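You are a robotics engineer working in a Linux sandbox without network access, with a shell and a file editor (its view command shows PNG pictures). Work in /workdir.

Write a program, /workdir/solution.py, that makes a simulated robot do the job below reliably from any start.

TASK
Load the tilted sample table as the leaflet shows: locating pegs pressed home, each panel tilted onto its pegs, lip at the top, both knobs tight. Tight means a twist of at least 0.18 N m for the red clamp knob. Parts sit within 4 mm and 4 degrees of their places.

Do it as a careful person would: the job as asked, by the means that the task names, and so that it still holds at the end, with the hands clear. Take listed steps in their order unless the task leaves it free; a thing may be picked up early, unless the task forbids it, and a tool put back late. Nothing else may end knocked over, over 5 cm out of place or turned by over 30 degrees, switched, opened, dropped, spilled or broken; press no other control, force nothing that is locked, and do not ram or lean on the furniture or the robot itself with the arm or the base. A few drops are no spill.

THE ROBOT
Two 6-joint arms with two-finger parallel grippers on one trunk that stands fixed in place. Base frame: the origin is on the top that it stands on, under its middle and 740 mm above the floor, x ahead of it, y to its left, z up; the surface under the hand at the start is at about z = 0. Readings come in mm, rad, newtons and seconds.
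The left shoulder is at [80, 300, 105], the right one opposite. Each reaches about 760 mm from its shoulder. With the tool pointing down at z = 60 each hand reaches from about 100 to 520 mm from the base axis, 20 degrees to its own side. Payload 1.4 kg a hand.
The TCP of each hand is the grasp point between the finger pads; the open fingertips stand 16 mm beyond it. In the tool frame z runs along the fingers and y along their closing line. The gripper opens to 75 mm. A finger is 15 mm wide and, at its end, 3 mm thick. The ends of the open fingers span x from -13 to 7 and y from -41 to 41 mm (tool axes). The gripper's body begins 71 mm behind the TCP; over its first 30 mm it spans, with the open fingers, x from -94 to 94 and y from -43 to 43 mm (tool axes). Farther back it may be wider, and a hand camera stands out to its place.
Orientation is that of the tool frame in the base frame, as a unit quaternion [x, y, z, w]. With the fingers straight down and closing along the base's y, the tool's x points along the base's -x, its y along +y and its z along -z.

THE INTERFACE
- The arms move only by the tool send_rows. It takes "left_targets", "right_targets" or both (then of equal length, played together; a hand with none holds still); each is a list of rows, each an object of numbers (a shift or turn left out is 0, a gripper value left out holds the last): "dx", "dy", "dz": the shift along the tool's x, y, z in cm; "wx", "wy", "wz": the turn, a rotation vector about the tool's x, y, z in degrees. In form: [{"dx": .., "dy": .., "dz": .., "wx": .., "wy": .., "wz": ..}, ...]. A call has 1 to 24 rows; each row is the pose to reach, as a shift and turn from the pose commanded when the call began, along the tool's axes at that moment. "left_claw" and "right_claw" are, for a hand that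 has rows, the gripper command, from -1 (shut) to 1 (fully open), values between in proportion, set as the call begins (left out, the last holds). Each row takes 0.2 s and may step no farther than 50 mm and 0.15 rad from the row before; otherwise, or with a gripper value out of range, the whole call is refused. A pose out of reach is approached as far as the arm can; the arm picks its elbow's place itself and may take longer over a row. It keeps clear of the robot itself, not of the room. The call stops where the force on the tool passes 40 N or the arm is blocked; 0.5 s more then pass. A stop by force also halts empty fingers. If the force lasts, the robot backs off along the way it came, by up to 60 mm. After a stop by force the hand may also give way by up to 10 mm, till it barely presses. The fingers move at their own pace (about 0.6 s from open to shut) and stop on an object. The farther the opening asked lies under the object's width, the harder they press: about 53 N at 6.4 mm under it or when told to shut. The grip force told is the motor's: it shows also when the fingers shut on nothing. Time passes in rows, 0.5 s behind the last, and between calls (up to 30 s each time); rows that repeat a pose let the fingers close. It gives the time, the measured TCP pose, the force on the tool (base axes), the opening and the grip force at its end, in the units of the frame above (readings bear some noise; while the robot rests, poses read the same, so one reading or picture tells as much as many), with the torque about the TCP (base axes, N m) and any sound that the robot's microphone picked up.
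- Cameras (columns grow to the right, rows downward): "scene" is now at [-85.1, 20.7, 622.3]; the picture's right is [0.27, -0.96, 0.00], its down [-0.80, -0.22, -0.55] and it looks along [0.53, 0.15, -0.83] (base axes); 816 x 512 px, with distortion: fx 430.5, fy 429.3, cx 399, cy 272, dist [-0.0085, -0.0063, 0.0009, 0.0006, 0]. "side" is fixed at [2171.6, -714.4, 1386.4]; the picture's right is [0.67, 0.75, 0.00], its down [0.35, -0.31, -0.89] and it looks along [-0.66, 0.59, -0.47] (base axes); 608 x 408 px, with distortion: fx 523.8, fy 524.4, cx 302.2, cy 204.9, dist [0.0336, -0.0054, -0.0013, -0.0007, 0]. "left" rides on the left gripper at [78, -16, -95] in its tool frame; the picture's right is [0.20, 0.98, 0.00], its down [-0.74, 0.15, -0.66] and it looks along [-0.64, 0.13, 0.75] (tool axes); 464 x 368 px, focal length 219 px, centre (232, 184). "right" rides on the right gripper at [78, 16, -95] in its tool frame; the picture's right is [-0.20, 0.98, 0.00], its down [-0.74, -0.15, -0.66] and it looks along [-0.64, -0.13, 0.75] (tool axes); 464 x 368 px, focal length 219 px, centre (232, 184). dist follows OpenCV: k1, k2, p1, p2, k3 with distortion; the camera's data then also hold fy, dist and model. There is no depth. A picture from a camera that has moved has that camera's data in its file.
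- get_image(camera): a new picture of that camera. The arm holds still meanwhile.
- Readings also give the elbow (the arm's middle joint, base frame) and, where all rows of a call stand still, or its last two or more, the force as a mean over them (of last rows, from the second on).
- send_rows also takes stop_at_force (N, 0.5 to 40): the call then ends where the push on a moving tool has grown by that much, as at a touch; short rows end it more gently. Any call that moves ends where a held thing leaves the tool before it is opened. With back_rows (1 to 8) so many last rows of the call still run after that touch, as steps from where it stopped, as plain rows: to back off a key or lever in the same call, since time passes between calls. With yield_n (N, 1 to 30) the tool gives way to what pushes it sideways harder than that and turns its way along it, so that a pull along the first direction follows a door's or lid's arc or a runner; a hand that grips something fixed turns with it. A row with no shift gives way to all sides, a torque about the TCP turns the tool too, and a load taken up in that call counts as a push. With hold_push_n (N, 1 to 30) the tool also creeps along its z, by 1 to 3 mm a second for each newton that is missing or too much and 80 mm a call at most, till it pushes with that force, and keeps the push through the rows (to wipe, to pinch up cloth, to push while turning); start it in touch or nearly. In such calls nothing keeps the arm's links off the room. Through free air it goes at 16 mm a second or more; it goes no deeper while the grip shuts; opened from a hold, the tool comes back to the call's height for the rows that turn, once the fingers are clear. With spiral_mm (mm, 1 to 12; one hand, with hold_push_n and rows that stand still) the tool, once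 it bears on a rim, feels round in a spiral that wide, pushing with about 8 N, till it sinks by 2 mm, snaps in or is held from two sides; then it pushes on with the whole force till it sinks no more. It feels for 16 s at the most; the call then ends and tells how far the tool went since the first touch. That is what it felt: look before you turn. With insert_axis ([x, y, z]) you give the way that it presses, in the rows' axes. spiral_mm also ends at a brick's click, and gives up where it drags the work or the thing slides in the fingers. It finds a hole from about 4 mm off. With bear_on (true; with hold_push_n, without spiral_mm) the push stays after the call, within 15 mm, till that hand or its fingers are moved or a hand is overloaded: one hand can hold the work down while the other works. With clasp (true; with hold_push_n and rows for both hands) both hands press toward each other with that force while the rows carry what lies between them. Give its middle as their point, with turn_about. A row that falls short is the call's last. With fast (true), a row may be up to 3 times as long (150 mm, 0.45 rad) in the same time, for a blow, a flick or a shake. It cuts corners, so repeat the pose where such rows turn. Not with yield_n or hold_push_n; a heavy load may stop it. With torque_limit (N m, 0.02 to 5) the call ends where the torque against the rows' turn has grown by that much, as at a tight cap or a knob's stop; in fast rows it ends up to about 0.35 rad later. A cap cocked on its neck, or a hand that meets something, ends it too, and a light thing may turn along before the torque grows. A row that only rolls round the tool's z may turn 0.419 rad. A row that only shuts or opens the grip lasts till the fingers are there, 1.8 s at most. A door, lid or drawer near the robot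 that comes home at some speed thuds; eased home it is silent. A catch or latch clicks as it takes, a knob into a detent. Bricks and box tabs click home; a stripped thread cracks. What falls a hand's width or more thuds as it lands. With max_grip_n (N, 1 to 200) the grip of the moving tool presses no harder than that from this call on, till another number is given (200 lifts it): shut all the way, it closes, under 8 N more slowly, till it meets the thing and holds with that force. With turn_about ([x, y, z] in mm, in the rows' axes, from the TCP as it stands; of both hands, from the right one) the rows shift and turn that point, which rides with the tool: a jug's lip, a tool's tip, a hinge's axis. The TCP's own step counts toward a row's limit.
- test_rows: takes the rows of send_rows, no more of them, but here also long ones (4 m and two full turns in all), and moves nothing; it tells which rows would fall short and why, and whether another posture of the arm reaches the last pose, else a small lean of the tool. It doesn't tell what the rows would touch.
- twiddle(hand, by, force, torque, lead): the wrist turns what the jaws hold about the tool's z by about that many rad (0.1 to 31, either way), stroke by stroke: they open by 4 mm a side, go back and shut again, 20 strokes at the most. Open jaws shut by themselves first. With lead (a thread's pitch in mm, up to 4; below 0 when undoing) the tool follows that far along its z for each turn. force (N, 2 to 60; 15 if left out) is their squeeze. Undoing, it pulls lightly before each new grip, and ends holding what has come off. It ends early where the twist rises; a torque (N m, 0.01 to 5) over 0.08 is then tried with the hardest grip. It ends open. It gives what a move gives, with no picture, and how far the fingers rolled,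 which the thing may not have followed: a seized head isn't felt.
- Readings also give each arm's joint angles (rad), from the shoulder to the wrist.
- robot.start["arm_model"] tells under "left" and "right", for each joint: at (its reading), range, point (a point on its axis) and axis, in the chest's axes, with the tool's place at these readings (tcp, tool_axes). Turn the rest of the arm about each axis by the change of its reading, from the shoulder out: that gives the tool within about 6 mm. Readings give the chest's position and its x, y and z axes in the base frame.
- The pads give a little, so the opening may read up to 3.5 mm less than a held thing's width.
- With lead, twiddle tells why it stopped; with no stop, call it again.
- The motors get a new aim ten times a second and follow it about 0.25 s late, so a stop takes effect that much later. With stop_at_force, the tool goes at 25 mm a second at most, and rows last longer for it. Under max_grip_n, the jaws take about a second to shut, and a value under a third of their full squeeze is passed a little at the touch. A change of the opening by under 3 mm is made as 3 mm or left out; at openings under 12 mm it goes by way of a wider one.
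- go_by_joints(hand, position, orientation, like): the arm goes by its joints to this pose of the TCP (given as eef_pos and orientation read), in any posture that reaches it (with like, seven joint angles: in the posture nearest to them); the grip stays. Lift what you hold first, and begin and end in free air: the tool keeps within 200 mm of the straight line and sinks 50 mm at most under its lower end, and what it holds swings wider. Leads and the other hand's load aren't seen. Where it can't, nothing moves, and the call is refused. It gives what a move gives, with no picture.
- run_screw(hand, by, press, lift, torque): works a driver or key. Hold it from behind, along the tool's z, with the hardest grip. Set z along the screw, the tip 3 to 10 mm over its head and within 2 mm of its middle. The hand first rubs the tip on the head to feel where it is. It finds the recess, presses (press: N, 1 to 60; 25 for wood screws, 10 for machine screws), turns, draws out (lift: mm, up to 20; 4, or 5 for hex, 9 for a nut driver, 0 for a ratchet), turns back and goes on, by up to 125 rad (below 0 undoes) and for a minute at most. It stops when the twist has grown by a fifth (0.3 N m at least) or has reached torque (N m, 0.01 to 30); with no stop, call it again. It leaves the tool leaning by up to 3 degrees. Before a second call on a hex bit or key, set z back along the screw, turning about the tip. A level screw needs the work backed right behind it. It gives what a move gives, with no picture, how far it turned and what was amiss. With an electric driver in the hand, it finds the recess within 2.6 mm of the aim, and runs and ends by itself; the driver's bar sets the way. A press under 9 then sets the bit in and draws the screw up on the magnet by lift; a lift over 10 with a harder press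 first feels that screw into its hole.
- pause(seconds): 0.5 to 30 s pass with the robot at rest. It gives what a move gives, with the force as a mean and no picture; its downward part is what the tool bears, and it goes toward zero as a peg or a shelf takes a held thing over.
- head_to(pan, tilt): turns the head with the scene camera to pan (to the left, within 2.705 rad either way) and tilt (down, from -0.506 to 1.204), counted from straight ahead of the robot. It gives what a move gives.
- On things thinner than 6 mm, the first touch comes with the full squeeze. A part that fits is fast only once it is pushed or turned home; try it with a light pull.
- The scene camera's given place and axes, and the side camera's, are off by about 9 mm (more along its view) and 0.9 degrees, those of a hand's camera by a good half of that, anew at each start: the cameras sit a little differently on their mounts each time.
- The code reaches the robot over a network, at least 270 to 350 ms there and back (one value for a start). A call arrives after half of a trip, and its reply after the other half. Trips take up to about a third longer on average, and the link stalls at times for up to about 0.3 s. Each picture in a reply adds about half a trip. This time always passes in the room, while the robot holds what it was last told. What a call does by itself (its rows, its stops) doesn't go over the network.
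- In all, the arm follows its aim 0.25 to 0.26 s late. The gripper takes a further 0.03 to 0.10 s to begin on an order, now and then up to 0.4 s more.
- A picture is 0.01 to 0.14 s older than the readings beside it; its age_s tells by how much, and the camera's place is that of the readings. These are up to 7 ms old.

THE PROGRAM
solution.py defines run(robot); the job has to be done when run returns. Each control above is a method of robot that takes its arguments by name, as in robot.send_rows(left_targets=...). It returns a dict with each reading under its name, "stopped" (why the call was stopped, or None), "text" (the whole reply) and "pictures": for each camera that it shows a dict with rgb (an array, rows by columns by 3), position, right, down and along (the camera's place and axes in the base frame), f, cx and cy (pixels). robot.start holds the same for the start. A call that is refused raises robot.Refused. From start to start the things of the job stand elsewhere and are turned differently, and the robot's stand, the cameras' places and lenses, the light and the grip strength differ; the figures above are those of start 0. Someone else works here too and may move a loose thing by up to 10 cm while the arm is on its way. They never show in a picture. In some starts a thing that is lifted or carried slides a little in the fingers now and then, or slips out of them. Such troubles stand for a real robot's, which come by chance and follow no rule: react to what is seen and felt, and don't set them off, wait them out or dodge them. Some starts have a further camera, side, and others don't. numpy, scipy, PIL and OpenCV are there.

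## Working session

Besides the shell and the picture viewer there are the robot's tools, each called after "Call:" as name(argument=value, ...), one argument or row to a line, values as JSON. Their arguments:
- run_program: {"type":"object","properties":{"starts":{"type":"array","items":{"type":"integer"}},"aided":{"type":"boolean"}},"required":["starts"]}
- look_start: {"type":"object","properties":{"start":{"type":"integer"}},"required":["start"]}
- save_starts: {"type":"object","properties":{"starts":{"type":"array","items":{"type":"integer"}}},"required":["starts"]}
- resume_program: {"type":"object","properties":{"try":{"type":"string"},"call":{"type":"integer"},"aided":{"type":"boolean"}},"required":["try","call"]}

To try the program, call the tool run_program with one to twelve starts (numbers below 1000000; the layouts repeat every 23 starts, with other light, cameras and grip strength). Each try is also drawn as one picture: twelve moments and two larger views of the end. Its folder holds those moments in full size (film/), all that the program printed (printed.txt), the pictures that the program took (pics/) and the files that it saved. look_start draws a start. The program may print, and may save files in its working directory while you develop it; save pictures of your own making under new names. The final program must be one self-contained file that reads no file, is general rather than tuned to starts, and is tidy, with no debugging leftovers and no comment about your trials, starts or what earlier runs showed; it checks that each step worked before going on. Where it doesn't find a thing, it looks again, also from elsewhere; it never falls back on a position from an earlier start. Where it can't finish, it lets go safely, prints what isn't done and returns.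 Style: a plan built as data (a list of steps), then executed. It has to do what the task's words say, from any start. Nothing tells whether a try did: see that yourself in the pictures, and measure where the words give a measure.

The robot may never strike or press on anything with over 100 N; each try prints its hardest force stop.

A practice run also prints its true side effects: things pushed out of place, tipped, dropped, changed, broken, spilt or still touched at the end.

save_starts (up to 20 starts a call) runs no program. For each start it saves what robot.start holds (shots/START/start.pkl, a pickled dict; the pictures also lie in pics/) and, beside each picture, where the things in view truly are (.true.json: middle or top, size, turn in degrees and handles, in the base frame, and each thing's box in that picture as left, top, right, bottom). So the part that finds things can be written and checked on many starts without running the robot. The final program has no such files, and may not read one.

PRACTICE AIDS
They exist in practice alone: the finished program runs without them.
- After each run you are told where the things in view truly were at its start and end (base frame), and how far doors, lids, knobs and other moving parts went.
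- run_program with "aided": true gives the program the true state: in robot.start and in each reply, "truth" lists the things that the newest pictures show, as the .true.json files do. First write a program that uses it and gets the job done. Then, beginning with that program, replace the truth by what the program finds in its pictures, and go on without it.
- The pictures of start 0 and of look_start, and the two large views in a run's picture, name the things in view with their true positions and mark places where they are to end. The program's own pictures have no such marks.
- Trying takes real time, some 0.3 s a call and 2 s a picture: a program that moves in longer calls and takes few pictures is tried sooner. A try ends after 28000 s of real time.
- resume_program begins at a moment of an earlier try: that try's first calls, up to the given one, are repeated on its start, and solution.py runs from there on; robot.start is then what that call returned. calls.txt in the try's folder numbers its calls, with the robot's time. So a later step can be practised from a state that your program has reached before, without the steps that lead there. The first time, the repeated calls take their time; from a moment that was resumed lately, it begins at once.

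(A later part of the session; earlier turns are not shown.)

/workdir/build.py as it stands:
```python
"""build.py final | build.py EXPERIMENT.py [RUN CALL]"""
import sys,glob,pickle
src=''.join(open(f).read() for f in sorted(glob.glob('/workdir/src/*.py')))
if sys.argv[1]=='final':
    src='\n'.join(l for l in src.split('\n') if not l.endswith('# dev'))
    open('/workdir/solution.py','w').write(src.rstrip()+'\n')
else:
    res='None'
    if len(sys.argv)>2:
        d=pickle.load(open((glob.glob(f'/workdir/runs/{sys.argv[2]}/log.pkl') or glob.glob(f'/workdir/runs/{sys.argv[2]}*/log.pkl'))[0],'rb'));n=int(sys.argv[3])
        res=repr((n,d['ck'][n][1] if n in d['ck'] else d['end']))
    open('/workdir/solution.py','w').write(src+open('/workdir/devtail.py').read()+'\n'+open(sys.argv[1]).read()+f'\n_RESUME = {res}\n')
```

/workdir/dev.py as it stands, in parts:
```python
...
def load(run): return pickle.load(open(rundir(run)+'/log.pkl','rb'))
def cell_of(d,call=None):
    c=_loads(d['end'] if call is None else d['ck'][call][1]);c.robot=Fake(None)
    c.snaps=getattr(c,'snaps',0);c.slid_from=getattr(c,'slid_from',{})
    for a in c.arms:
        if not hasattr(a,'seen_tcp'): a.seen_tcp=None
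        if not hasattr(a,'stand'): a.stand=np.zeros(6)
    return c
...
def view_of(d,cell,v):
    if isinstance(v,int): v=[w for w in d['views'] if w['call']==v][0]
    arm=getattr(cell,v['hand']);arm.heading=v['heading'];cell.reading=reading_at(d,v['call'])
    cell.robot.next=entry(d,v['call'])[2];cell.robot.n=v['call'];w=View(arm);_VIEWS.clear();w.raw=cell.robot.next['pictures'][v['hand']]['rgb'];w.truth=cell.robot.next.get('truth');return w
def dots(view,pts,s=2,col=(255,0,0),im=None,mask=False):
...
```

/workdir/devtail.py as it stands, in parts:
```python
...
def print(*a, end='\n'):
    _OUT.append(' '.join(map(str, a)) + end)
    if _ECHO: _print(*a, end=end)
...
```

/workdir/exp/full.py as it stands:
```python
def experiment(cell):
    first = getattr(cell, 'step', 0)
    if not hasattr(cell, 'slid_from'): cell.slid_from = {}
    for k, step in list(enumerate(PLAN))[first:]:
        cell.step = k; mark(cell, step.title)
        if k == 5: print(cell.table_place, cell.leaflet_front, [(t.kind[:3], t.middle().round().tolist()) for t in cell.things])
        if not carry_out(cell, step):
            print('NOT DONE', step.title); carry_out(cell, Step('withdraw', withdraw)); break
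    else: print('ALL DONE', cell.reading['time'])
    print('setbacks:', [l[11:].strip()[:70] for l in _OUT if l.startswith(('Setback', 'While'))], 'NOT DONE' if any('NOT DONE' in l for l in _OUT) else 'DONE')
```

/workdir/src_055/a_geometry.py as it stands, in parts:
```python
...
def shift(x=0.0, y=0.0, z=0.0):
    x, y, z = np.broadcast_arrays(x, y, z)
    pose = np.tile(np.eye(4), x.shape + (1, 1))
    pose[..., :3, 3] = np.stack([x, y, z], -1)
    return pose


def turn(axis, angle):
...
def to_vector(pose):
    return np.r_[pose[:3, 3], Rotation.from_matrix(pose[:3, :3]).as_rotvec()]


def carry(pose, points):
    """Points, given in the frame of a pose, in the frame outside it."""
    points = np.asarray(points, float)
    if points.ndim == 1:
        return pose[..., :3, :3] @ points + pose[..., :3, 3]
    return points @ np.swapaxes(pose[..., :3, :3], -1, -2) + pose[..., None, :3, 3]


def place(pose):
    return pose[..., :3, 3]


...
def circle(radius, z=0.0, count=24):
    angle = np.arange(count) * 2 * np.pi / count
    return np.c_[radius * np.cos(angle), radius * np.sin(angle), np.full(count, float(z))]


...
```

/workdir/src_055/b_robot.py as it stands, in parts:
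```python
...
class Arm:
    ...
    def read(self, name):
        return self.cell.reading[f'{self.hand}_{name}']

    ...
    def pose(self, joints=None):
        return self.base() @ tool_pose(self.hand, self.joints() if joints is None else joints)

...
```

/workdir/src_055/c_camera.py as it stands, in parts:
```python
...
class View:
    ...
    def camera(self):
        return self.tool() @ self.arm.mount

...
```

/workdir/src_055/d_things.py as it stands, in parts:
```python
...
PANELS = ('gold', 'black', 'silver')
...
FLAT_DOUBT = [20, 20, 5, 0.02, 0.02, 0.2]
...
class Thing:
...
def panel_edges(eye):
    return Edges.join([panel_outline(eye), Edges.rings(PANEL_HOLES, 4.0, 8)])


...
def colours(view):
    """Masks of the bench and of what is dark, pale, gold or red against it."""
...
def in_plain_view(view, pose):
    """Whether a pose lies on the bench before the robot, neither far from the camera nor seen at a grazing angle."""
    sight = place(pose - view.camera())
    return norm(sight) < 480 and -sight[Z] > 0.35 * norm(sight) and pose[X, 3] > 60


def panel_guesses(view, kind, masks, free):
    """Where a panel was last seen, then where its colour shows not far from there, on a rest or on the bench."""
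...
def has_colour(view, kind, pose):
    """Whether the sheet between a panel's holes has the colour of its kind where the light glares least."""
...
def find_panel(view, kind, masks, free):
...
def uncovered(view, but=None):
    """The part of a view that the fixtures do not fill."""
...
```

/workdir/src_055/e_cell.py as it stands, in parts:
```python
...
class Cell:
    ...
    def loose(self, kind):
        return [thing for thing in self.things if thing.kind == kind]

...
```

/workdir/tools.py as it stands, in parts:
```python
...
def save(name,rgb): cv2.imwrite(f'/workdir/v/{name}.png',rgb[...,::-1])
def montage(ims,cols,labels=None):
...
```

Call:
resume_program(
  try="054_start152",
  call=310,
)

```text
start 152: the program ran to its end; ended at 1233 s after 263 calls; force stops 0; side effects: none; picture: runs/055_start152/film.png
truly, at the start (base frame, mm): silver sample panel middle [222.0, 279.0, 41.0], turned -56.0 degrees; gold sample panel middle [392.0, 453.0, 41.0], turned -102.0 degrees; black sample panel middle [484.0, -189.0, 41.0], turned -76.0 degrees; white locating peg middle [116.0, -86.0, 25.0], turned -68.0 degrees; white locating peg middle [294.0, -114.0, 10.0], turned -20.0 degrees; white locating peg middle [135.0, -134.0, 25.0], turned -68.0 degrees; white locating peg middle [337.0, -205.0, 10.0], turned 81.0 degrees; white locating peg middle [205.0, -162.0, 25.0], turned -68.0 degrees; red clamp knob middle [540.0, -303.0, 13.0], turned -120.0 degrees; red clamp knob middle [612.0, -287.0, 13.0], turned 165.0 degrees; panel rest middle [222.0, 279.0, 15.0], turned -56.0 degrees; panel rest middle [484.0, -189.0, 15.0], turned -76.0 degrees; panel rest middle [392.0, 453.0, 15.0], turned -102.0 degrees; peg block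 middle [160.0, -124.0, 10.0], turned -68.0 degrees; batch tag carton middle [700.0, -535.0, 45.0], turned -101.0 degrees; leaflet middle [653.0, 570.0, 133.0], turned -91.0 degrees
truly, at the end (base frame, mm): silver sample panel middle [382.0, -25.0, 133.0], turned -90.0 degrees; gold sample panel middle [382.0, 225.0, 133.0], turned -90.0 degrees; black sample panel middle [382.0, 101.0, 133.0], turned -90.0 degrees; white locating peg middle [329.0, 5.0, 67.0], turned -103.0 degrees; white locating peg middle [328.0, 195.0, 67.0], turned -108.0 degrees; white locating peg middle [329.0, 69.0, 67.0], turned -129.0 degrees; white locating peg middle [328.0, 131.0, 67.0], turned -104.0 degrees; white locating peg middle [328.0, 257.0, 67.0], turned -85.0 degrees; white locating peg middle [329.0, -57.0, 67.0], turned -89.0 degrees; red clamp knob middle [383.0, 163.0, 139.0], turned 88.0 degrees; red clamp knob middle [383.0, 37.0, 139.0], turned -96.0 degrees; panel rest middle [222.0, 279.0, 15.0], turned -56.0 degrees; peg block middle [160.0, -124.0, 10.0], turned -68.0 degrees; panel rest middle [484.0, -190.0, 15.0], turned -76.0 degrees; panel rest middle [392.0, 453.0, 15.0], turned -102.0 degrees
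setbacks: [] DONE

calls 573 pictures 16 cpu 10.8
```

```bash
cd /workdir && export OMP_NUM_THREADS=1 && python3 build.py exp/full.py && cat > treg.py <<'EOF'
from dev import *
def old_fit_panel(view, pose, free, doubt=FLAT_DOUBT):
    best = view.fit(panel_edges, pose, doubt, (7, 5, 3, 2), free=free)
    for _ in range(3):
        steps = circle(16, count=4) if best.share > 0.6 else circle(8, count=6)
        rivals = [view.fit(panel_edges, best.pose @ shift(*step), doubt, (5, 3, 2), free=free) for step in steps]
        rival = max(rivals, key=lambda fit: fit.support)
        if rival.support <= best.support + 2:
            break
        best = rival
    return view.fit(panel_edges, best.pose, doubt, (2, 2), free=free)
def old_find(view, kind, masks, free):
    for guess in panel_guesses(view, kind, masks, free):
        fit = old_fit_panel(view, guess, free)
        turned = view.fit(panel_edges, fit.pose @ turn(Z, np.pi), FLAT_DOUBT, (2, 2), free=free)
        fit = turned if turned.support > fit.support + 8 else fit
        if (fit.agreeing > 140 and fit.share > 0.65 and abs(fit.pose[Z, 3] - guess[Z, 3]) < 14
                and in_plain_view(view, fit.pose) and has_colour(view, kind, fit.pose)):
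            return [Thing(kind, fit.pose)]
    return []
tot=0
for f in sorted(glob.glob('runs/05[34]_start*/log.pkl')):
    d=pickle.load(open(f,'rb'));cks=sorted(d['ck'])
    for v in d['views']:
        ck=max(k for k in cks if k<=v['call'])
        if not any(w in d['ck'][ck][0] for w in ('survey','tilt')): continue
        c=cell_of(d,ck)
        if c.table_place is None: continue
        w=view_of(d,c,v)
        if w.opening<70: continue
        free=uncovered(w);m=colours(w)
        for kind in PANELS:
            if kind in c.loaded: continue
            a,b=old_find(w,kind,m,free),find_panel(w,kind,m,free);tot+=len(b)
            if len(a)!=len(b) or a and (norm(to_vector(inv(a[0].pose)@b[0].pose)*[1,1,1,30,30,30])>3):
                print(f.split('/')[1],v['call'],kind,[to_vector(t.pose).round(2).tolist() for t in a],[to_vector(t.pose).round(2).tolist() for t in b],flush=True)
print('total',tot)
EOF
nohup nice python3 treg.py > treg.txt 2>&1 &
```

```text
(no output)
```

Call:
run_program(
  starts=[159,160,161,165,166,167,168,169,170,171,172,173],
)

```text
start 159: the program ran to its end; ended at 1394 s after 589 calls; force stops 0; side effects: none; picture: runs/056_start159/film.png
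truly, at the start (base frame, mm): silver sample panel middle [273.0, 368.0, 41.0], turned -89.0 degrees; gold sample panel middle [504.0, 420.0, 41.0], turned -99.0 degrees; black sample panel middle [535.0, -138.0, 41.0], turned -67.0 degrees; white locating peg middle [100.0, -32.0, 10.0], turned 113.0 degrees; white locating peg middle [323.0, -7.0, 10.0], turned 165.0 degrees; white locating peg middle [299.0, -155.0, 25.0], turned -90.0 degrees; white locating peg middle [353.0, -154.0, 25.0], turned -90.0 degrees; white locating peg middle [203.0, -230.0, 10.0], turned -178.0 degrees; white locating peg middle [222.0, -172.0, 10.0], turned 38.0 degrees; red clamp knob middle [370.0, -284.0, 13.0], turned -52.0 degrees; red clamp knob middle [511.0, -264.0, 13.0], turned -177.0 degrees; panel rest middle [273.0, 368.0, 15.0], turned -89.0 degrees; peg block middle [326.0, -154.0, 10.0], turned -90.0 degrees; panel rest middle [504.0, 420.0, 15.0], turned -99.0 degrees; panel rest middle [535.0, -138.0, 15.0], turned -67.0 degrees; batch tag carton middle [750.0, -485.0, 45.0], turned -101.0 degrees
truly, at the end (base frame, mm): silver sample panel middle [432.0, 24.0, 133.0], turned -90.0 degrees; gold sample panel middle [432.0, 275.0, 133.0], turned -90.0 degrees; black sample panel middle [432.0, 151.0, 133.0], turned -90.0 degrees; white locating peg middle [379.0, 245.0, 67.0], turned -96.0 degrees; white locating peg middle [379.0, 307.0, 67.0], turned -98.0 degrees; white locating peg middle [379.0, -7.0, 67.0], turned -60.0 degrees; white locating peg middle [378.0, 55.0, 67.0], turned -52.0 degrees; white locating peg middle [379.0, 119.0, 67.0], turned -97.0 degrees; white locating peg middle [379.0, 181.0, 67.0], turned -126.0 degrees; red clamp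 knob middle [433.0, 213.0, 139.0], turned -44.0 degrees; red clamp knob middle [433.0, 87.0, 139.0], turned -39.0 degrees; panel rest middle [273.0, 368.0, 15.0], turned -89.0 degrees; peg block middle [326.0, -154.0, 10.0], turned -90.0 degrees; panel rest middle [504.0, 420.0, 15.0], turned -99.0 degrees
setbacks: [] DONE

calls 589 pictures 80 cpu 170.3

start 160: the program ran to its end; ended at 1469 s after 626 calls; force stops 0; side effects: none; picture: runs/056_start160/film.png
truly, at the start (base frame, mm): silver sample panel middle [244.0, 258.0, 41.0], turned -89.0 degrees; gold sample panel middle [469.0, 342.0, 41.0], turned -111.0 degrees; black sample panel middle [459.0, -296.0, 41.0], turned -71.0 degrees; white locating peg middle [181.0, -125.0, 10.0], turned 5.0 degrees; white locating peg middle [262.0, -113.0, 10.0], turned -151.0 degrees; white locating peg middle [221.0, -340.0, 25.0], turned -89.0 degrees; white locating peg middle [275.0, -339.0, 25.0], turned -89.0 degrees; white locating peg middle [154.0, -394.0, 10.0], turned 18.0 degrees; white locating peg middle [276.0, -391.0, 25.0], turned -89.0 degrees; red clamp knob middle [358.0, -498.0, 13.0], turned 12.0 degrees; red clamp knob middle [427.0, -456.0, 13.0], turned 65.0 degrees; panel rest middle [469.0, 342.0, 15.0], turned -111.0 degrees; panel rest middle [244.0, 258.0, 15.0], turned -89.0 degrees; leaflet middle [678.0, 414.0, 133.0], turned -92.0 degrees; peg block middle [248.0, -340.0, 10.0], turned -89.0 degrees; panel rest middle [459.0, -296.0, 15.0], turned -71.0 degrees
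truly, at the end (base frame, mm): silver sample panel middle [382.0, -128.0, 133.0], turned -90.0 degrees; gold sample panel middle [382.0, 127.0, 133.0], turned -90.0 degrees; black sample panel middle [382.0, -1.0, 133.0], turned -90.0 degrees; white locating peg middle [329.0, 31.0, 67.0], turned -68.0 degrees; white locating peg middle [328.0, 157.0, 67.0], turned 65.0 degrees; white locating peg middle [328.0, -31.0, 67.0], turned -128.0 degrees; white locating peg middle [329.0, -95.0, 67.0], turned -103.0 degrees; white locating peg middle [329.0, 95.0, 67.0], turned -48.0 degrees; white locating peg middle [328.0, -157.0, 67.0], turned 43.0 degrees; red clamp knob middle [383.0, 63.0, 139.0], turned 6.0 degrees; red clamp knob middle [383.0, -63.0, 139.0], turned 37.0 degrees; peg block middle [248.0, -340.0, 10.0], turned -89.0 degrees; panel rest middle [243.0, 258.0, 15.0], turned -89.0 degrees; panel rest middle [459.0, -296.0, 15.0], turned -71.0 degrees
setbacks: [] DONE

calls 626 pictures 100 cpu 203.4

start 161: the program ran to its end; ended at 1356 s after 573 calls; force stops 0; side effects: none; picture: runs/056_start161/film.png
truly, at the start (base frame, mm): silver sample panel middle [152.0, 460.0, 41.0], turned -122.0 degrees; gold sample panel middle [440.0, 510.0, 41.0], turned -112.0 degrees; black sample panel middle [523.0, -87.0, 41.0], turned -61.0 degrees; white locating peg middle [220.0, 33.0, 10.0], turned -3.0 degrees; white locating peg middle [277.0, 3.0, 10.0], turned -16.0 degrees; white locating peg middle [238.0, -120.0, 25.0], turned -90.0 degrees; white locating peg middle [292.0, -120.0, 25.0], turned -90.0 degrees; white locating peg middle [277.0, -253.0, 10.0], turned 42.0 degrees; white locating peg middle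 [292.0, -172.0, 25.0], turned -90.0 degrees; red clamp knob middle [417.0, -219.0, 13.0], turned -47.0 degrees; red clamp knob middle [435.0, -332.0, 13.0], turned -76.0 degrees; peg block middle [265.0, -120.0, 10.0], turned -90.0 degrees; panel rest middle [152.0, 460.0, 15.0], turned -122.0 degrees; panel rest middle [523.0, -87.0, 15.0], turned -61.0 degrees; panel rest middle [440.0, 510.0, 15.0], turned -112.0 degrees; batch tag carton middle [700.0, -435.0, 45.0], turned -101.0 degrees
truly, at the end (base frame, mm): silver sample panel middle [382.0, 73.0, 133.0], turned -90.0 degrees; gold sample panel middle [382.0, 324.0, 133.0], turned -90.0 degrees; black sample panel middle [382.0, 200.0, 133.0], turned -90.0 degrees; white locating peg middle [328.0, 231.0, 67.0], turned -94.0 degrees; white locating peg middle [328.0, 295.0, 67.0], turned -75.0 degrees; white locating peg middle [329.0, 105.0, 67.0], turned -120.0 degrees; white locating peg middle [328.0, 169.0, 67.0], turned -69.0 degrees; white locating peg middle [329.0, 357.0, 67.0], turned -45.0 degrees; white locating peg middle [329.0, 43.0, 67.0], turned -140.0 degrees; red clamp knob middle [383.0, 263.0, 139.0], turned -34.0 degrees; red clamp knob middle [383.0, 137.0, 139.0], turned -22.0 degrees; panel rest middle [152.0, 460.0, 15.0], turned -122.0 degrees; peg block middle [265.0, -120.0, 10.0], turned -90.0 degrees; panel rest middle [441.0, 509.0, 15.0], turned -112.0 degrees
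setbacks: [] DONE

calls 573 pictures 78 cpu 172.0

start 165: the program ran to its end; ended at 1466 s after 652 calls; force stops 0; side effects: none; picture: runs/056_start165/film.png
truly, at the start (base frame, mm): silver sample panel middle [245.0, 388.0, 41.0], turned -82.0 degrees; gold sample panel middle [490.0, 429.0, 41.0], turned -79.0 degrees; black sample panel middle [549.0, -188.0, 41.0], turned -80.0 degrees; white locating peg middle [199.0, 18.0, 10.0], turned -46.0 degrees; white locating peg middle [305.0, 50.0, 10.0], turned -32.0 degrees; white locating peg middle [203.0, -142.0, 10.0], turned 56.0 degrees; white locating peg middle [326.0, -161.0, 25.0], turned -90.0 degrees; white locating peg middle [171.0, -227.0, 10.0], turned -54.0 degrees; white locating peg middle [405.0, -174.0, 10.0], turned -93.0 degrees; red clamp knob middle [524.0, -305.0, 13.0], turned -75.0 degrees; red clamp knob middle [341.0, -320.0, 13.0], turned 24.0 degrees; peg block middle [299.0, -161.0, 10.0], turned -90.0 degrees; panel rest middle [490.0, 429.0, 15.0], turned -79.0 degrees; panel rest middle [549.0, -188.0, 15.0], turned -80.0 degrees; panel rest middle [245.0, 388.0, 15.0], turned -82.0 degrees; batch tag carton middle [750.0, -485.0, 45.0], turned -101.0 degrees
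truly, at the end (base frame, mm): silver sample panel middle [432.0, 26.0, 133.0], turned -90.0 degrees; gold sample panel middle [432.0, 278.0, 133.0], turned -90.0 degrees; black sample panel middle [432.0, 150.0, 133.0], turned -90.0 degrees; white locating peg middle [379.0, 119.0, 67.0], turned -90.0 degrees; white locating peg middle [379.0, 181.0, 67.0], turned -98.0 degrees; white locating peg middle [378.0, 245.0, 67.0], turned -89.0 degrees; white locating peg middle [378.0, -7.0, 67.0], turned -51.0 degrees; white locating peg middle [379.0, 55.0, 67.0], turned -60.0 degrees; white locating peg middle [378.0, 307.0, 67.0], turned -98.0 degrees; red clamp knob middle [433.0, 87.0, 139.0], turned -64.0 degrees; red clamp knob middle [433.0, 213.0, 139.0], turned 36.0 degrees; panel rest middle [245.0, 388.0, 15.0], turned -82.0 degrees; peg block middle [298.0, -161.0, 10.0], turned -90.0 degrees; panel rest middle [460.0, 422.0, 15.0], turned -79.0 degrees
setbacks: [] DONE

calls 652 pictures 91 cpu 188.0

start 166: the program ran to its end; ended at 1398 s after 624 calls; force stops 0; side effects: none; picture: runs/056_start166/film.png
truly, at the start (base frame, mm): silver sample panel middle [206.0, 397.0, 41.0], turned -68.0 degrees; gold sample panel middle [407.0, 415.0, 41.0], turned -81.0 degrees; black sample panel middle [492.0, -116.0, 41.0], turned -97.0 degrees; white locating peg middle [266.0, -13.0, 10.0], turned -125.0 degrees; white locating peg middle [258.0, 64.0, 10.0], turned -144.0 degrees; white locating peg middle [78.0, -69.0, 10.0], turned -8.0 degrees; white locating peg middle [342.0, -170.0, 25.0], turned -90.0 degrees; white locating peg middle [406.0, -315.0, 10.0], turned 162.0 degrees; white locating peg middle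 [342.0, -222.0, 25.0], turned -90.0 degrees; red clamp knob middle [275.0, -368.0, 13.0], turned -121.0 degrees; red clamp knob middle [423.0, -381.0, 13.0], turned 177.0 degrees; panel rest middle [206.0, 397.0, 15.0], turned -68.0 degrees; panel rest middle [407.0, 415.0, 15.0], turned -81.0 degrees; peg block middle [315.0, -170.0, 10.0], turned -90.0 degrees; panel rest middle [492.0, -116.0, 15.0], turned -97.0 degrees; batch tag carton middle [750.0, -485.0, 45.0], turned -101.0 degrees
truly, at the end (base frame, mm): silver sample panel middle [432.0, 22.0, 133.0], turned -90.0 degrees; gold sample panel middle [432.0, 276.0, 133.0], turned -90.0 degrees; black sample panel middle [432.0, 150.0, 133.0], turned -90.0 degrees; white locating peg middle [378.0, 181.0, 67.0], turned -95.0 degrees; white locating peg middle [378.0, 245.0, 67.0], turned -104.0 degrees; white locating peg middle [379.0, 307.0, 67.0], turned -95.0 degrees; white locating peg middle [379.0, -7.0, 67.0], turned -51.0 degrees; white locating peg middle [378.0, 119.0, 67.0], turned -97.0 degrees; white locating peg middle [378.0, 55.0, 67.0], turned -40.0 degrees; red clamp knob middle [433.0, 213.0, 139.0], turned -89.0 degrees; red clamp knob middle [433.0, 87.0, 139.0], turned -50.0 degrees; panel rest middle [206.0, 397.0, 15.0], turned -68.0 degrees; panel rest middle [406.0, 415.0, 15.0], turned -81.0 degrees; peg block middle [315.0, -170.0, 10.0], turned -90.0 degrees
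setbacks: [] DONE

calls 624 pictures 79 cpu 168.4

start 167: the simulator could not run this start; take another

start 168: the program ran to its end; ended at 1407 s after 605 calls; force stops 0; side effects: none; picture: runs/056_start168/film.png
truly, at the start (base frame, mm): silver sample panel middle [197.0, 422.0, 41.0], turned -113.0 degrees; gold sample panel middle [414.0, 425.0, 41.0], turned -108.0 degrees; black sample panel middle [560.0, -96.0, 41.0], turned -74.0 degrees; white locating peg middle [159.0, -30.0, 10.0], turned 130.0 degrees; white locating peg middle [260.0, -20.0, 25.0], turned -90.0 degrees; white locating peg middle [282.0, -205.0, 10.0], turned -5.0 degrees; white locating peg middle [260.0, -72.0, 25.0], turned -90.0 degrees; white locating peg middle [206.0, -123.0, 25.0], turned -90.0 degrees; white locating peg middle [295.0, -135.0, 10.0], turned -31.0 degrees; red clamp knob middle [465.0, -337.0, 13.0], turned -37.0 degrees; red clamp knob middle [547.0, -264.0, 13.0], turned 41.0 degrees; panel rest middle [197.0, 422.0, 15.0], turned -113.0 degrees; panel rest middle [414.0, 425.0, 15.0], turned -108.0 degrees; panel rest middle [560.0, -96.0, 15.0], turned -74.0 degrees; peg block middle [233.0, -71.0, 10.0], turned -90.0 degrees; batch tag carton middle [700.0, -485.0, 45.0], turned -101.0 degrees
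truly, at the end (base frame, mm): silver sample panel middle [382.0, 22.0, 133.0], turned -90.0 degrees; gold sample panel middle [382.0, 274.0, 133.0], turned -90.0 degrees; black sample panel middle [382.0, 150.0, 133.0], turned -90.0 degrees; white locating peg middle [328.0, 181.0, 67.0], turned 111.0 degrees; white locating peg middle [328.0, 119.0, 67.0], turned -83.0 degrees; white locating peg middle [329.0, 245.0, 67.0], turned -76.0 degrees; white locating peg middle [328.0, -7.0, 67.0], turned -70.0 degrees; white locating peg middle [328.0, 55.0, 67.0], turned -120.0 degrees; white locating peg middle [328.0, 307.0, 67.0], turned -37.0 degrees; red clamp knob middle [383.0, 213.0, 139.0], turned -33.0 degrees; red clamp knob middle [383.0, 87.0, 139.0], turned -157.0 degrees; panel rest middle [197.0, 422.0, 15.0], turned -113.0 degrees; peg block middle [232.0, -72.0, 10.0], turned -91.0 degrees; panel rest middle [416.0, 424.0, 15.0], turned -107.0 degrees
setbacks: ['"tilt the black panel onto its pegs": the right hand cannot get at the', '"tilt the black panel onto its pegs": the black panel has shifted too '] DONE

calls 605 pictures 89 cpu 186.0

start 169: the program ran to its end; ended at 1480 s after 657 calls; force stops 0; side effects: none; picture: runs/056_start169/film.png
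truly, at the start (base frame, mm): silver sample panel middle [227.0, 288.0, 41.0], turned -74.0 degrees; gold sample panel middle [460.0, 451.0, 41.0], turned -61.0 degrees; black sample panel middle [597.0, -160.0, 41.0], turned -108.0 degrees; white locating peg middle [188.0, -28.0, 10.0], turned -119.0 degrees; white locating peg middle [391.0, -164.0, 10.0], turned -97.0 degrees; white locating peg middle [136.0, -178.0, 10.0], turned 123.0 degrees; white locating peg middle [378.0, -272.0, 10.0], turned -27.0 degrees; white locating peg middle [372.0, -320.0, 10.0], turned 0.0 degrees; red clamp knob middle [540.0, -397.0, 13.0], turned 129.0 degrees; red clamp knob middle [444.0, -341.0, 13.0], turned -8.0 degrees; peg block middle [315.0, -220.0, 10.0], turned -90.0 degrees; panel rest middle [227.0, 288.0, 15.0], turned -74.0 degrees; panel rest middle [460.0, 451.0, 15.0], turned -61.0 degrees; panel rest middle [597.0, -160.0, 15.0], turned -108.0 degrees; leaflet middle [712.0, 538.0, 133.0], turned -95.0 degrees; batch tag carton middle [750.0, -535.0, 45.0], turned -101.0 degrees
truly, at the end (base frame, mm): silver sample panel middle [432.0, -28.0, 133.0], turned -90.0 degrees; gold sample panel middle [432.0, 225.0, 133.0], turned -90.0 degrees; black sample panel middle [432.0, 102.0, 133.0], turned -90.0 degrees; white locating peg middle [379.0, 5.0, 67.0], turned 111.0 degrees; white locating peg middle [379.0, 131.0, 67.0], turned 53.0 degrees; white locating peg middle [379.0, 195.0, 67.0], turned 63.0 degrees; white locating peg middle [378.0, 257.0, 67.0], turned -88.0 degrees; white locating peg middle [378.0, -57.0, 67.0], turned -67.0 degrees; white locating peg middle [379.0, 69.0, 67.0], turned -4.0 degrees; red clamp knob middle [433.0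, 37.0, 139.0], turned -77.0 degrees; red clamp knob middle [433.0, 163.0, 139.0], turned 32.0 degrees; panel rest middle [227.0, 288.0, 15.0], turned -74.0 degrees; peg block middle [315.0, -220.0, 10.0], turned -90.0 degrees
setbacks: ['"press peg 5 home": the left hand cannot get at the peg.'] DONE

calls 657 pictures 90 cpu 199.8

start 170: the program ran to its end; ended at 1437 s after 637 calls; force stops 0; side effects: none; picture: runs/056_start170/film.png
truly, at the start (base frame, mm): silver sample panel middle [242.0, 275.0, 41.0], turned -82.0 degrees; gold sample panel middle [457.0, 330.0, 41.0], turned -73.0 degrees; black sample panel middle [497.0, -208.0, 41.0], turned -91.0 degrees; white locating peg middle [234.0, -99.0, 10.0], turned 110.0 degrees; white locating peg middle [386.0, -215.0, 10.0], turned -118.0 degrees; white locating peg middle [137.0, -150.0, 10.0], turned -109.0 degrees; white locating peg middle [342.0, -270.0, 25.0], turned -90.0 degrees; white locating peg middle [288.0, -322.0, 25.0], turned -90.0 degrees; white locating peg middle [475.0, -346.0, 10.0], turned 83.0 degrees; red clamp knob middle [544.0, -307.0, 13.0], turned -88.0 degrees; red clamp knob middle [574.0, -433.0, 13.0], turned 37.0 degrees; panel rest middle [242.0, 275.0, 15.0], turned -82.0 degrees; peg block middle [315.0, -270.0, 10.0], turned -90.0 degrees; panel rest middle [497.0, -208.0, 15.0], turned -91.0 degrees; panel rest middle [457.0, 330.0, 15.0], turned -73.0 degrees; leaflet middle [713.0, 484.0, 133.0], turned -94.0 degrees
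truly, at the end (base frame, mm): silver sample panel middle [432.0, -78.0, 133.0], turned -90.0 degrees; gold sample panel middle [432.0, 175.0, 133.0], turned -90.0 degrees; black sample panel middle [432.0, 50.0, 133.0], turned -90.0 degrees; white locating peg middle [379.0, 19.0, 67.0], turned -60.0 degrees; white locating peg middle [379.0, 207.0, 67.0], turned 30.0 degrees; white locating peg middle [378.0, 145.0, 67.0], turned -72.0 degrees; white locating peg middle [378.0, -107.0, 67.0], turned 16.0 degrees; white locating peg middle [379.0, -45.0, 67.0], turned -139.0 degrees; white locating peg middle [379.0, 81.0, 67.0], turned -50.0 degrees; red clamp knob middle [433.0, 113.0, 139.0], turned 77.0 degrees; red clamp knob middle [433.0, -13.0, 139.0], turned -2.0 degrees; panel rest middle [242.0, 275.0, 15.0], turned -82.0 degrees; peg block middle [315.0, -270.0, 10.0], turned -90.0 degrees; panel rest middle [456.0, 330.0, 15.0], turned -73.0 degrees
setbacks: [] DONE

calls 637 pictures 80 cpu 179.7

start 171: the program ran to its end; ended at 1367 s after 593 calls; force stops 0; side effects: none; picture: runs/056_start171/film.png
truly, at the start (base frame, mm): silver sample panel middle [264.0, 364.0, 41.0], turned -60.0 degrees; gold sample panel middle [479.0, 417.0, 41.0], turned -97.0 degrees; black sample panel middle [584.0, -175.0, 41.0], turned -119.0 degrees; white locating peg middle [175.0, -114.0, 10.0], turned 76.0 degrees; white locating peg middle [251.0, 44.0, 10.0], turned 93.0 degrees; white locating peg middle [228.0, -125.0, 10.0], turned 12.0 degrees; white locating peg middle [346.0, -176.0, 25.0], turned -88.0 degrees; white locating peg middle [120.0, -149.0, 10.0], turned 174.0 degrees; white locating peg middle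 [348.0, -228.0, 25.0], turned -88.0 degrees; red clamp knob middle [448.0, -151.0, 13.0], turned -144.0 degrees; red clamp knob middle [422.0, -306.0, 13.0], turned -99.0 degrees; peg block middle [319.0, -177.0, 10.0], turned -88.0 degrees; panel rest middle [264.0, 364.0, 15.0], turned -60.0 degrees; panel rest middle [479.0, 417.0, 15.0], turned -97.0 degrees; panel rest middle [584.0, -175.0, 15.0], turned -119.0 degrees; batch tag carton middle [750.0, -485.0, 45.0], turned -101.0 degrees
truly, at the end (base frame, mm): silver sample panel middle [432.0, 24.0, 133.0], turned -90.0 degrees; gold sample panel middle [432.0, 275.0, 133.0], turned -90.0 degrees; black sample panel middle [432.0, 151.0, 133.0], turned -90.0 degrees; white locating peg middle [379.0, 245.0, 67.0], turned -89.0 degrees; white locating peg middle [379.0, 307.0, 67.0], turned 69.0 degrees; white locating peg middle [379.0, 181.0, 67.0], turned 6.0 degrees; white locating peg middle [378.0, -7.0, 67.0], turned -51.0 degrees; white locating peg middle [378.0, 119.0, 67.0], turned -99.0 degrees; white locating peg middle [379.0, 55.0, 67.0], turned -38.0 degrees; red clamp knob middle [433.0, 87.0, 139.0], turned -36.0 degrees; red clamp knob middle [433.0, 213.0, 139.0], turned -74.0 degrees; panel rest middle [264.0, 364.0, 15.0], turned -60.0 degrees; peg block middle [318.0, -177.0, 10.0], turned -88.0 degrees; panel rest middle [479.0, 416.0, 15.0], turned -97.0 degrees
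setbacks: [] DONE

calls 593 pictures 80 cpu 175.2

start 172: the program ran to its end; ended at 1469 s after 672 calls; force stops 0; side effects: none; picture: runs/056_start172/film.png
truly, at the start (base frame, mm): silver sample panel middle [233.0, 424.0, 41.0], turned -110.0 degrees; gold sample panel middle [437.0, 433.0, 41.0], turned -74.0 degrees; black sample panel middle [541.0, -150.0, 41.0], turned -106.0 degrees; white locating peg middle [213.0, -12.0, 10.0], turned 122.0 degrees; white locating peg middle [292.0, -168.0, 25.0], turned -90.0 degrees; white locating peg middle [133.0, -91.0, 10.0], turned 31.0 degrees; white locating peg middle [292.0, -220.0, 25.0], turned -90.0 degrees; white locating peg middle [235.0, -337.0, 10.0], turned 25.0 degrees; white locating peg middle [292.0, -272.0, 25.0], turned -90.0 degrees; red clamp knob middle [303.0, -374.0, 13.0], turned 168.0 degrees; red clamp knob middle [528.0, -396.0, 13.0], turned -120.0 degrees; peg block middle [265.0, -220.0, 10.0], turned -90.0 degrees; panel rest middle [233.0, 424.0, 15.0], turned -110.0 degrees; panel rest middle [437.0, 433.0, 15.0], turned -74.0 degrees; panel rest middle [541.0, -150.0, 15.0], turned -106.0 degrees; batch tag carton middle [700.0, -535.0, 45.0], turned -101.0 degrees
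truly, at the end (base frame, mm): silver sample panel middle [382.0, -25.0, 133.0], turned -90.0 degrees; gold sample panel middle [382.0, 228.0, 133.0], turned -90.0 degrees; black sample panel middle [382.0, 100.0, 133.0], turned -90.0 degrees; white locating peg middle [328.0, 195.0, 67.0], turned 65.0 degrees; white locating peg middle [329.0, 5.0, 67.0], turned -51.0 degrees; white locating peg middle [329.0, 131.0, 67.0], turned 73.0 degrees; white locating peg middle [329.0, 69.0, 67.0], turned -76.0 degrees; white locating peg middle [328.0, 257.0, 67.0], turned -59.0 degrees; white locating peg middle [328.0, -57.0, 67.0], turned -70.0 degrees; red clamp knob middle [383.0, 163.0, 139.0], turned 178.0 degrees; red clamp knob middle [383.0, 37.0, 139.0], turned -138.0 degrees; peg block middle [265.0, -220.0, 10.0], turned -90.0 degrees; panel rest middle [233.0, 424.0, 15.0], turned -110.0 degrees; panel rest middle [437.0, 433.0, 15.0], turned -74.0 degrees
setbacks: ['"press peg 1 home": the peg does not lie as it was seen.'] DONE

calls 672 pictures 91 cpu 206.7

start 173: the program ran to its end; ended at 1420 s after 624 calls; force stops 0; side effects: none; picture: runs/056_start173/film.png
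truly, at the start (base frame, mm): silver sample panel middle [255.0, 355.0, 41.0], turned -128.0 degrees; gold sample panel middle [471.0, 330.0, 41.0], turned -99.0 degrees; black sample panel middle [504.0, -269.0, 41.0], turned -90.0 degrees; white locating peg middle [305.0, -61.0, 10.0], turned 173.0 degrees; white locating peg middle [254.0, -101.0, 10.0], turned 62.0 degrees; white locating peg middle [195.0, -205.0, 25.0], turned -79.0 degrees; white locating peg middle [369.0, -246.0, 10.0], turned 48.0 degrees; white locating peg middle [204.0, -256.0, 25.0], turned -79.0 degrees; white locating peg middle [257.0, -246.0, 25.0], turned -79.0 degrees; red clamp knob middle [435.0, -377.0, 13.0], turned -170.0 degrees; red clamp knob middle [703.0, -395.0, 13.0], turned -41.0 degrees; panel rest middle [471.0, 330.0, 15.0], turned -99.0 degrees; panel rest middle [504.0, -269.0, 15.0], turned -90.0 degrees; panel rest middle [255.0, 355.0, 15.0], turned -128.0 degrees; peg block middle [221.0, -200.0, 10.0], turned -79.0 degrees; leaflet middle [723.0, 422.0, 133.0], turned -89.0 degrees
truly, at the end (base frame, mm): silver sample panel middle [432.0, -76.0, 133.0], turned -90.0 degrees; gold sample panel middle [432.0, 176.0, 133.0], turned -90.0 degrees; black sample panel middle [432.0, 50.0, 133.0], turned -90.0 degrees; white locating peg middle [378.0, 145.0, 67.0], turned -113.0 degrees; white locating peg middle [378.0, 207.0, 67.0], turned -82.0 degrees; white locating peg middle [379.0, -45.0, 67.0], turned -111.0 degrees; white locating peg middle [378.0, 81.0, 67.0], turned -95.0 degrees; white locating peg middle [379.0, 19.0, 67.0], turned -97.0 degrees; white locating peg middle [378.0, -107.0, 67.0], turned -128.0 degrees; red clamp knob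 middle [433.0, 113.0, 139.0], turned -138.0 degrees; red clamp knob middle [433.0, -13.0, 139.0], turned 29.0 degrees; peg block middle [220.0, -200.0, 10.0], turned -80.0 degrees; panel rest middle [255.0, 355.0, 15.0], turned -128.0 degrees; panel rest middle [471.0, 330.0, 15.0], turned -99.0 degrees; panel rest middle [504.0, -269.0, 15.0], turned -90.0 degrees
setbacks: [] DONE

calls 624 pictures 89 cpu 187.8
```

```bash
cd /workdir && cat treg.txt | cut -c1-220; grep -n -B3 -A6 "Setback" runs/056_start168/out.txt | cut -c1-400 | head -50
```

```text
Traceback (most recent call last):
  File "/workdir/treg.py", line 36, in <module>
    print(f.split('/')[1],v['call'],kind,[to_vector(t.pose).round(2).tolist() for t in a],[to_vector(t.pose).round(2).tolist() for t in b],flush=True)
    ~~~~~^^^^^^^^^^^^^^^^^^^^^^^^^^^^^^^^^^^^^^^^^^^^^^^^^^^^^^^^^^^^^^^^^^^^^^^^^^^^^^^^^^^^^^^^^^^^^^^^^^^^^^^^^^^^^^^^^^^^^^^^^^^^^^^^^^^^^^^^^^^^^
TypeError: print() got an unexpected keyword argument 'flush'
31-held 357 0.99 [-2.2 -0.2 -1.7  0.3  0.4 -0.6] held 311 0.86 [-0.1 -0.1 -0.5 -0.3 -0.  -0. ] table 36 0.88 [ 0.7 -0.3  0.9] [ 1.9 23.8 43.8 11.7 -0.2 -0.1] [ 1.  16.9 11.  12.2  0.3 -0.3] held 360 1.0 [0.3 0.  0.8 0.1 0.1 0.2] table 70 0.82 [0.5 0.  0.7] flat [ 1.4 -1.  -1.1 -0.7 -0.   0.2]
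32-table 102 0.86 [0.7 0.3 0.5] final 366 0.95 [ 1.7 -0.9 -1.2 -0.8 -0.3  0.4]
33---- tilt the black panel onto its pegs call 309 t 626.1 real 729
34:Setback in "tilt the black panel onto its pegs": the right hand cannot get at the black panel.
35-slid [  0.51 -36.84  -1.1    0.    -0.    -0.  ]
36-lip [4, 3, 1, 5] [0.49 1.8  2.01] w 6.2 1.6 1.7 1.2 1.2
37:SLIP? 2.7 held 330 0.91 [ 27.4   0.6 -35.7   0.3 -50.3  -0.3] held 325 0.9 [-2.1  0.5  2.9 -0.   1.  -0.1] Setback in "tilt the black panel onto its pegs": the black panel has shifted too far in the fingers.
38-SLIP? 3.21 held 358 0.96 [-20.3   3.    2.2   0.1   0.6   0.2] put black [203. 137.   2.]
39-lip [3, 2, 0, 1] [ 0.16  0.33 -0.02] w 2.6 2.0 1.8 1.8 1.8
40-held 290 0.87 [-2.2  0.5  2.1 -0.   0.3 -0.6] held 273 0.82 [ 0.1 -0.1 -0.4 -0.3 -0.4 -0. ] table 59 0.81 [ 0.7  1.2 -0.7] [ 1.5 27.9 42.5 12.2  0.5  0.1] [ 0.1 16.2 11.9 12.   0.2 -0.5] held 278 0.84 [-0.3 -0.   0.4 -0.2 -0.4 -0.2] table 57 0.89 [ 0.4 -0.4 -0.3] flat [ 1.   0.6 -1.3 -0.8 -0.5 -0.5]
41-table 102 0.82 [ 0.7  0.2 -0.9] final 350 0.94 [ 0.2  0.5 -0.6 -1.2 -0.2 -0.4]
42---- tilt the silver panel onto its pegs call 377 t 769.0 real 874
43-lip [2, 1, 1, 0] [-0.28 -0.66  0.61] w 1.7 1.4 1.4
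```

View /workdir/runs/056_start168/film.png

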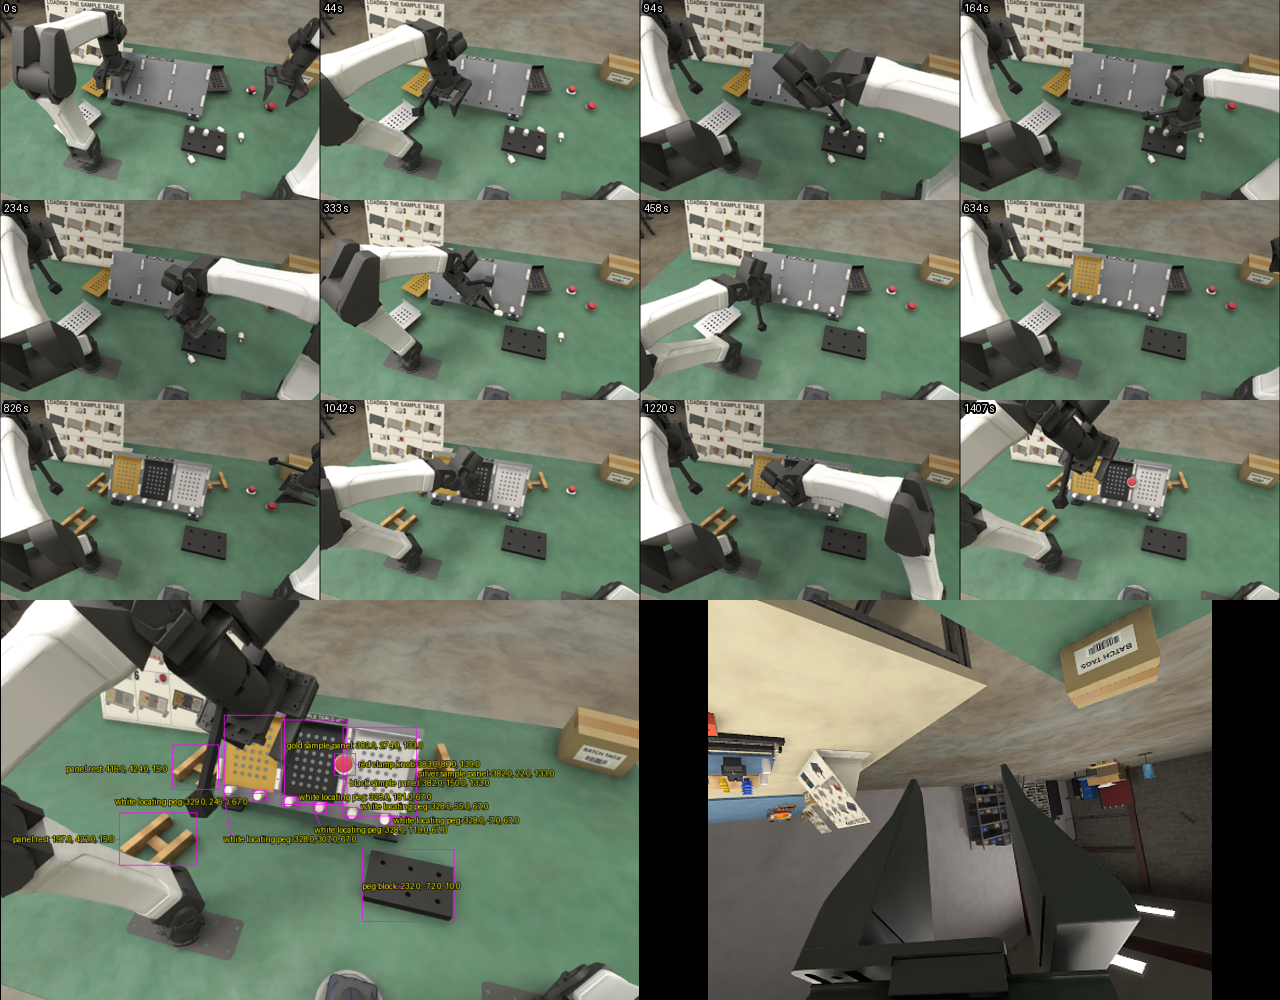

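```bash
cd /workdir && export OMP_NUM_THREADS=1 && sed -i 's/,flush=True//' treg.py && timeout 560 python3 -u treg.py 2>&1 | cut -c1-220 | tail -50
```

```text
054_start152 314 silver [[216.02, 276.98, 32.49, -0.0, 0.01, 2.15]] [[216.04, 277.33, 32.86, -0.01, 0.0, -0.99]]
054_start153 329 silver [] [[248.52, 407.83, 34.43, -0.07, -0.05, -1.58]]
054_start154 260 black [] [[613.06, -139.35, 32.61, 0.0, -0.0, -1.21]]
054_start157 488 black [[568.24, -120.07, 30.9, -0.01, -0.0, -2.18]] [[581.34, -129.27, 30.85, -0.01, -0.0, -2.19]]
total 245
```

```bash
cd /workdir && export OMP_NUM_THREADS=1 && cat > treg2.py <<'EOF'
exec(open('treg.py').read().split('tot=0')[0])
ims=[]
for run,call,kind in (('54_153',329,'silver'),('54_154',260,'black'),('54_157',488,'black')):
    d=load(run);ck=max(k for k in d['ck'] if k<=call);c=cell_of(d,ck);w=view_of(d,c,call)
    free=uncovered(w);m=colours(w)
    print([to_vector(t.pose).round(2) for t in c.loose(kind)])
    for f in (old_find,find_panel):
        t=f(w,kind,m,free)
        if t:
            p=t[0].pose;fit=w.fit(panel_edges,p,FLAT_DOUBT,(2,),free=free);print(run,fit.agreeing,fit.share,fit.support)
            ims.append(dots(w,carry(p,panel_edges(carry(inv(p),place(w.camera()))).points),2,mask=True))
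save('a',montage(ims,2))
EOF
python3 treg2.py
```

```text
[array([240.79, 420.41,  31.13,  -0.02,   0.01,  -1.61])]
54_153 228 0.7125 156.4089281985791
[array([ 635.67, -135.57,   31.43,   -0.01,    0.  ,   -1.21])]
54_154 229 0.7684563758389261 189.39540662346243
[array([ 586.83, -116.69,   29.07,    0.  ,    0.01,   -2.2 ])]
54_157 322 0.9019607843137255 281.79577559001905
54_157 266 0.7093333333333334 236.10944501509906
```

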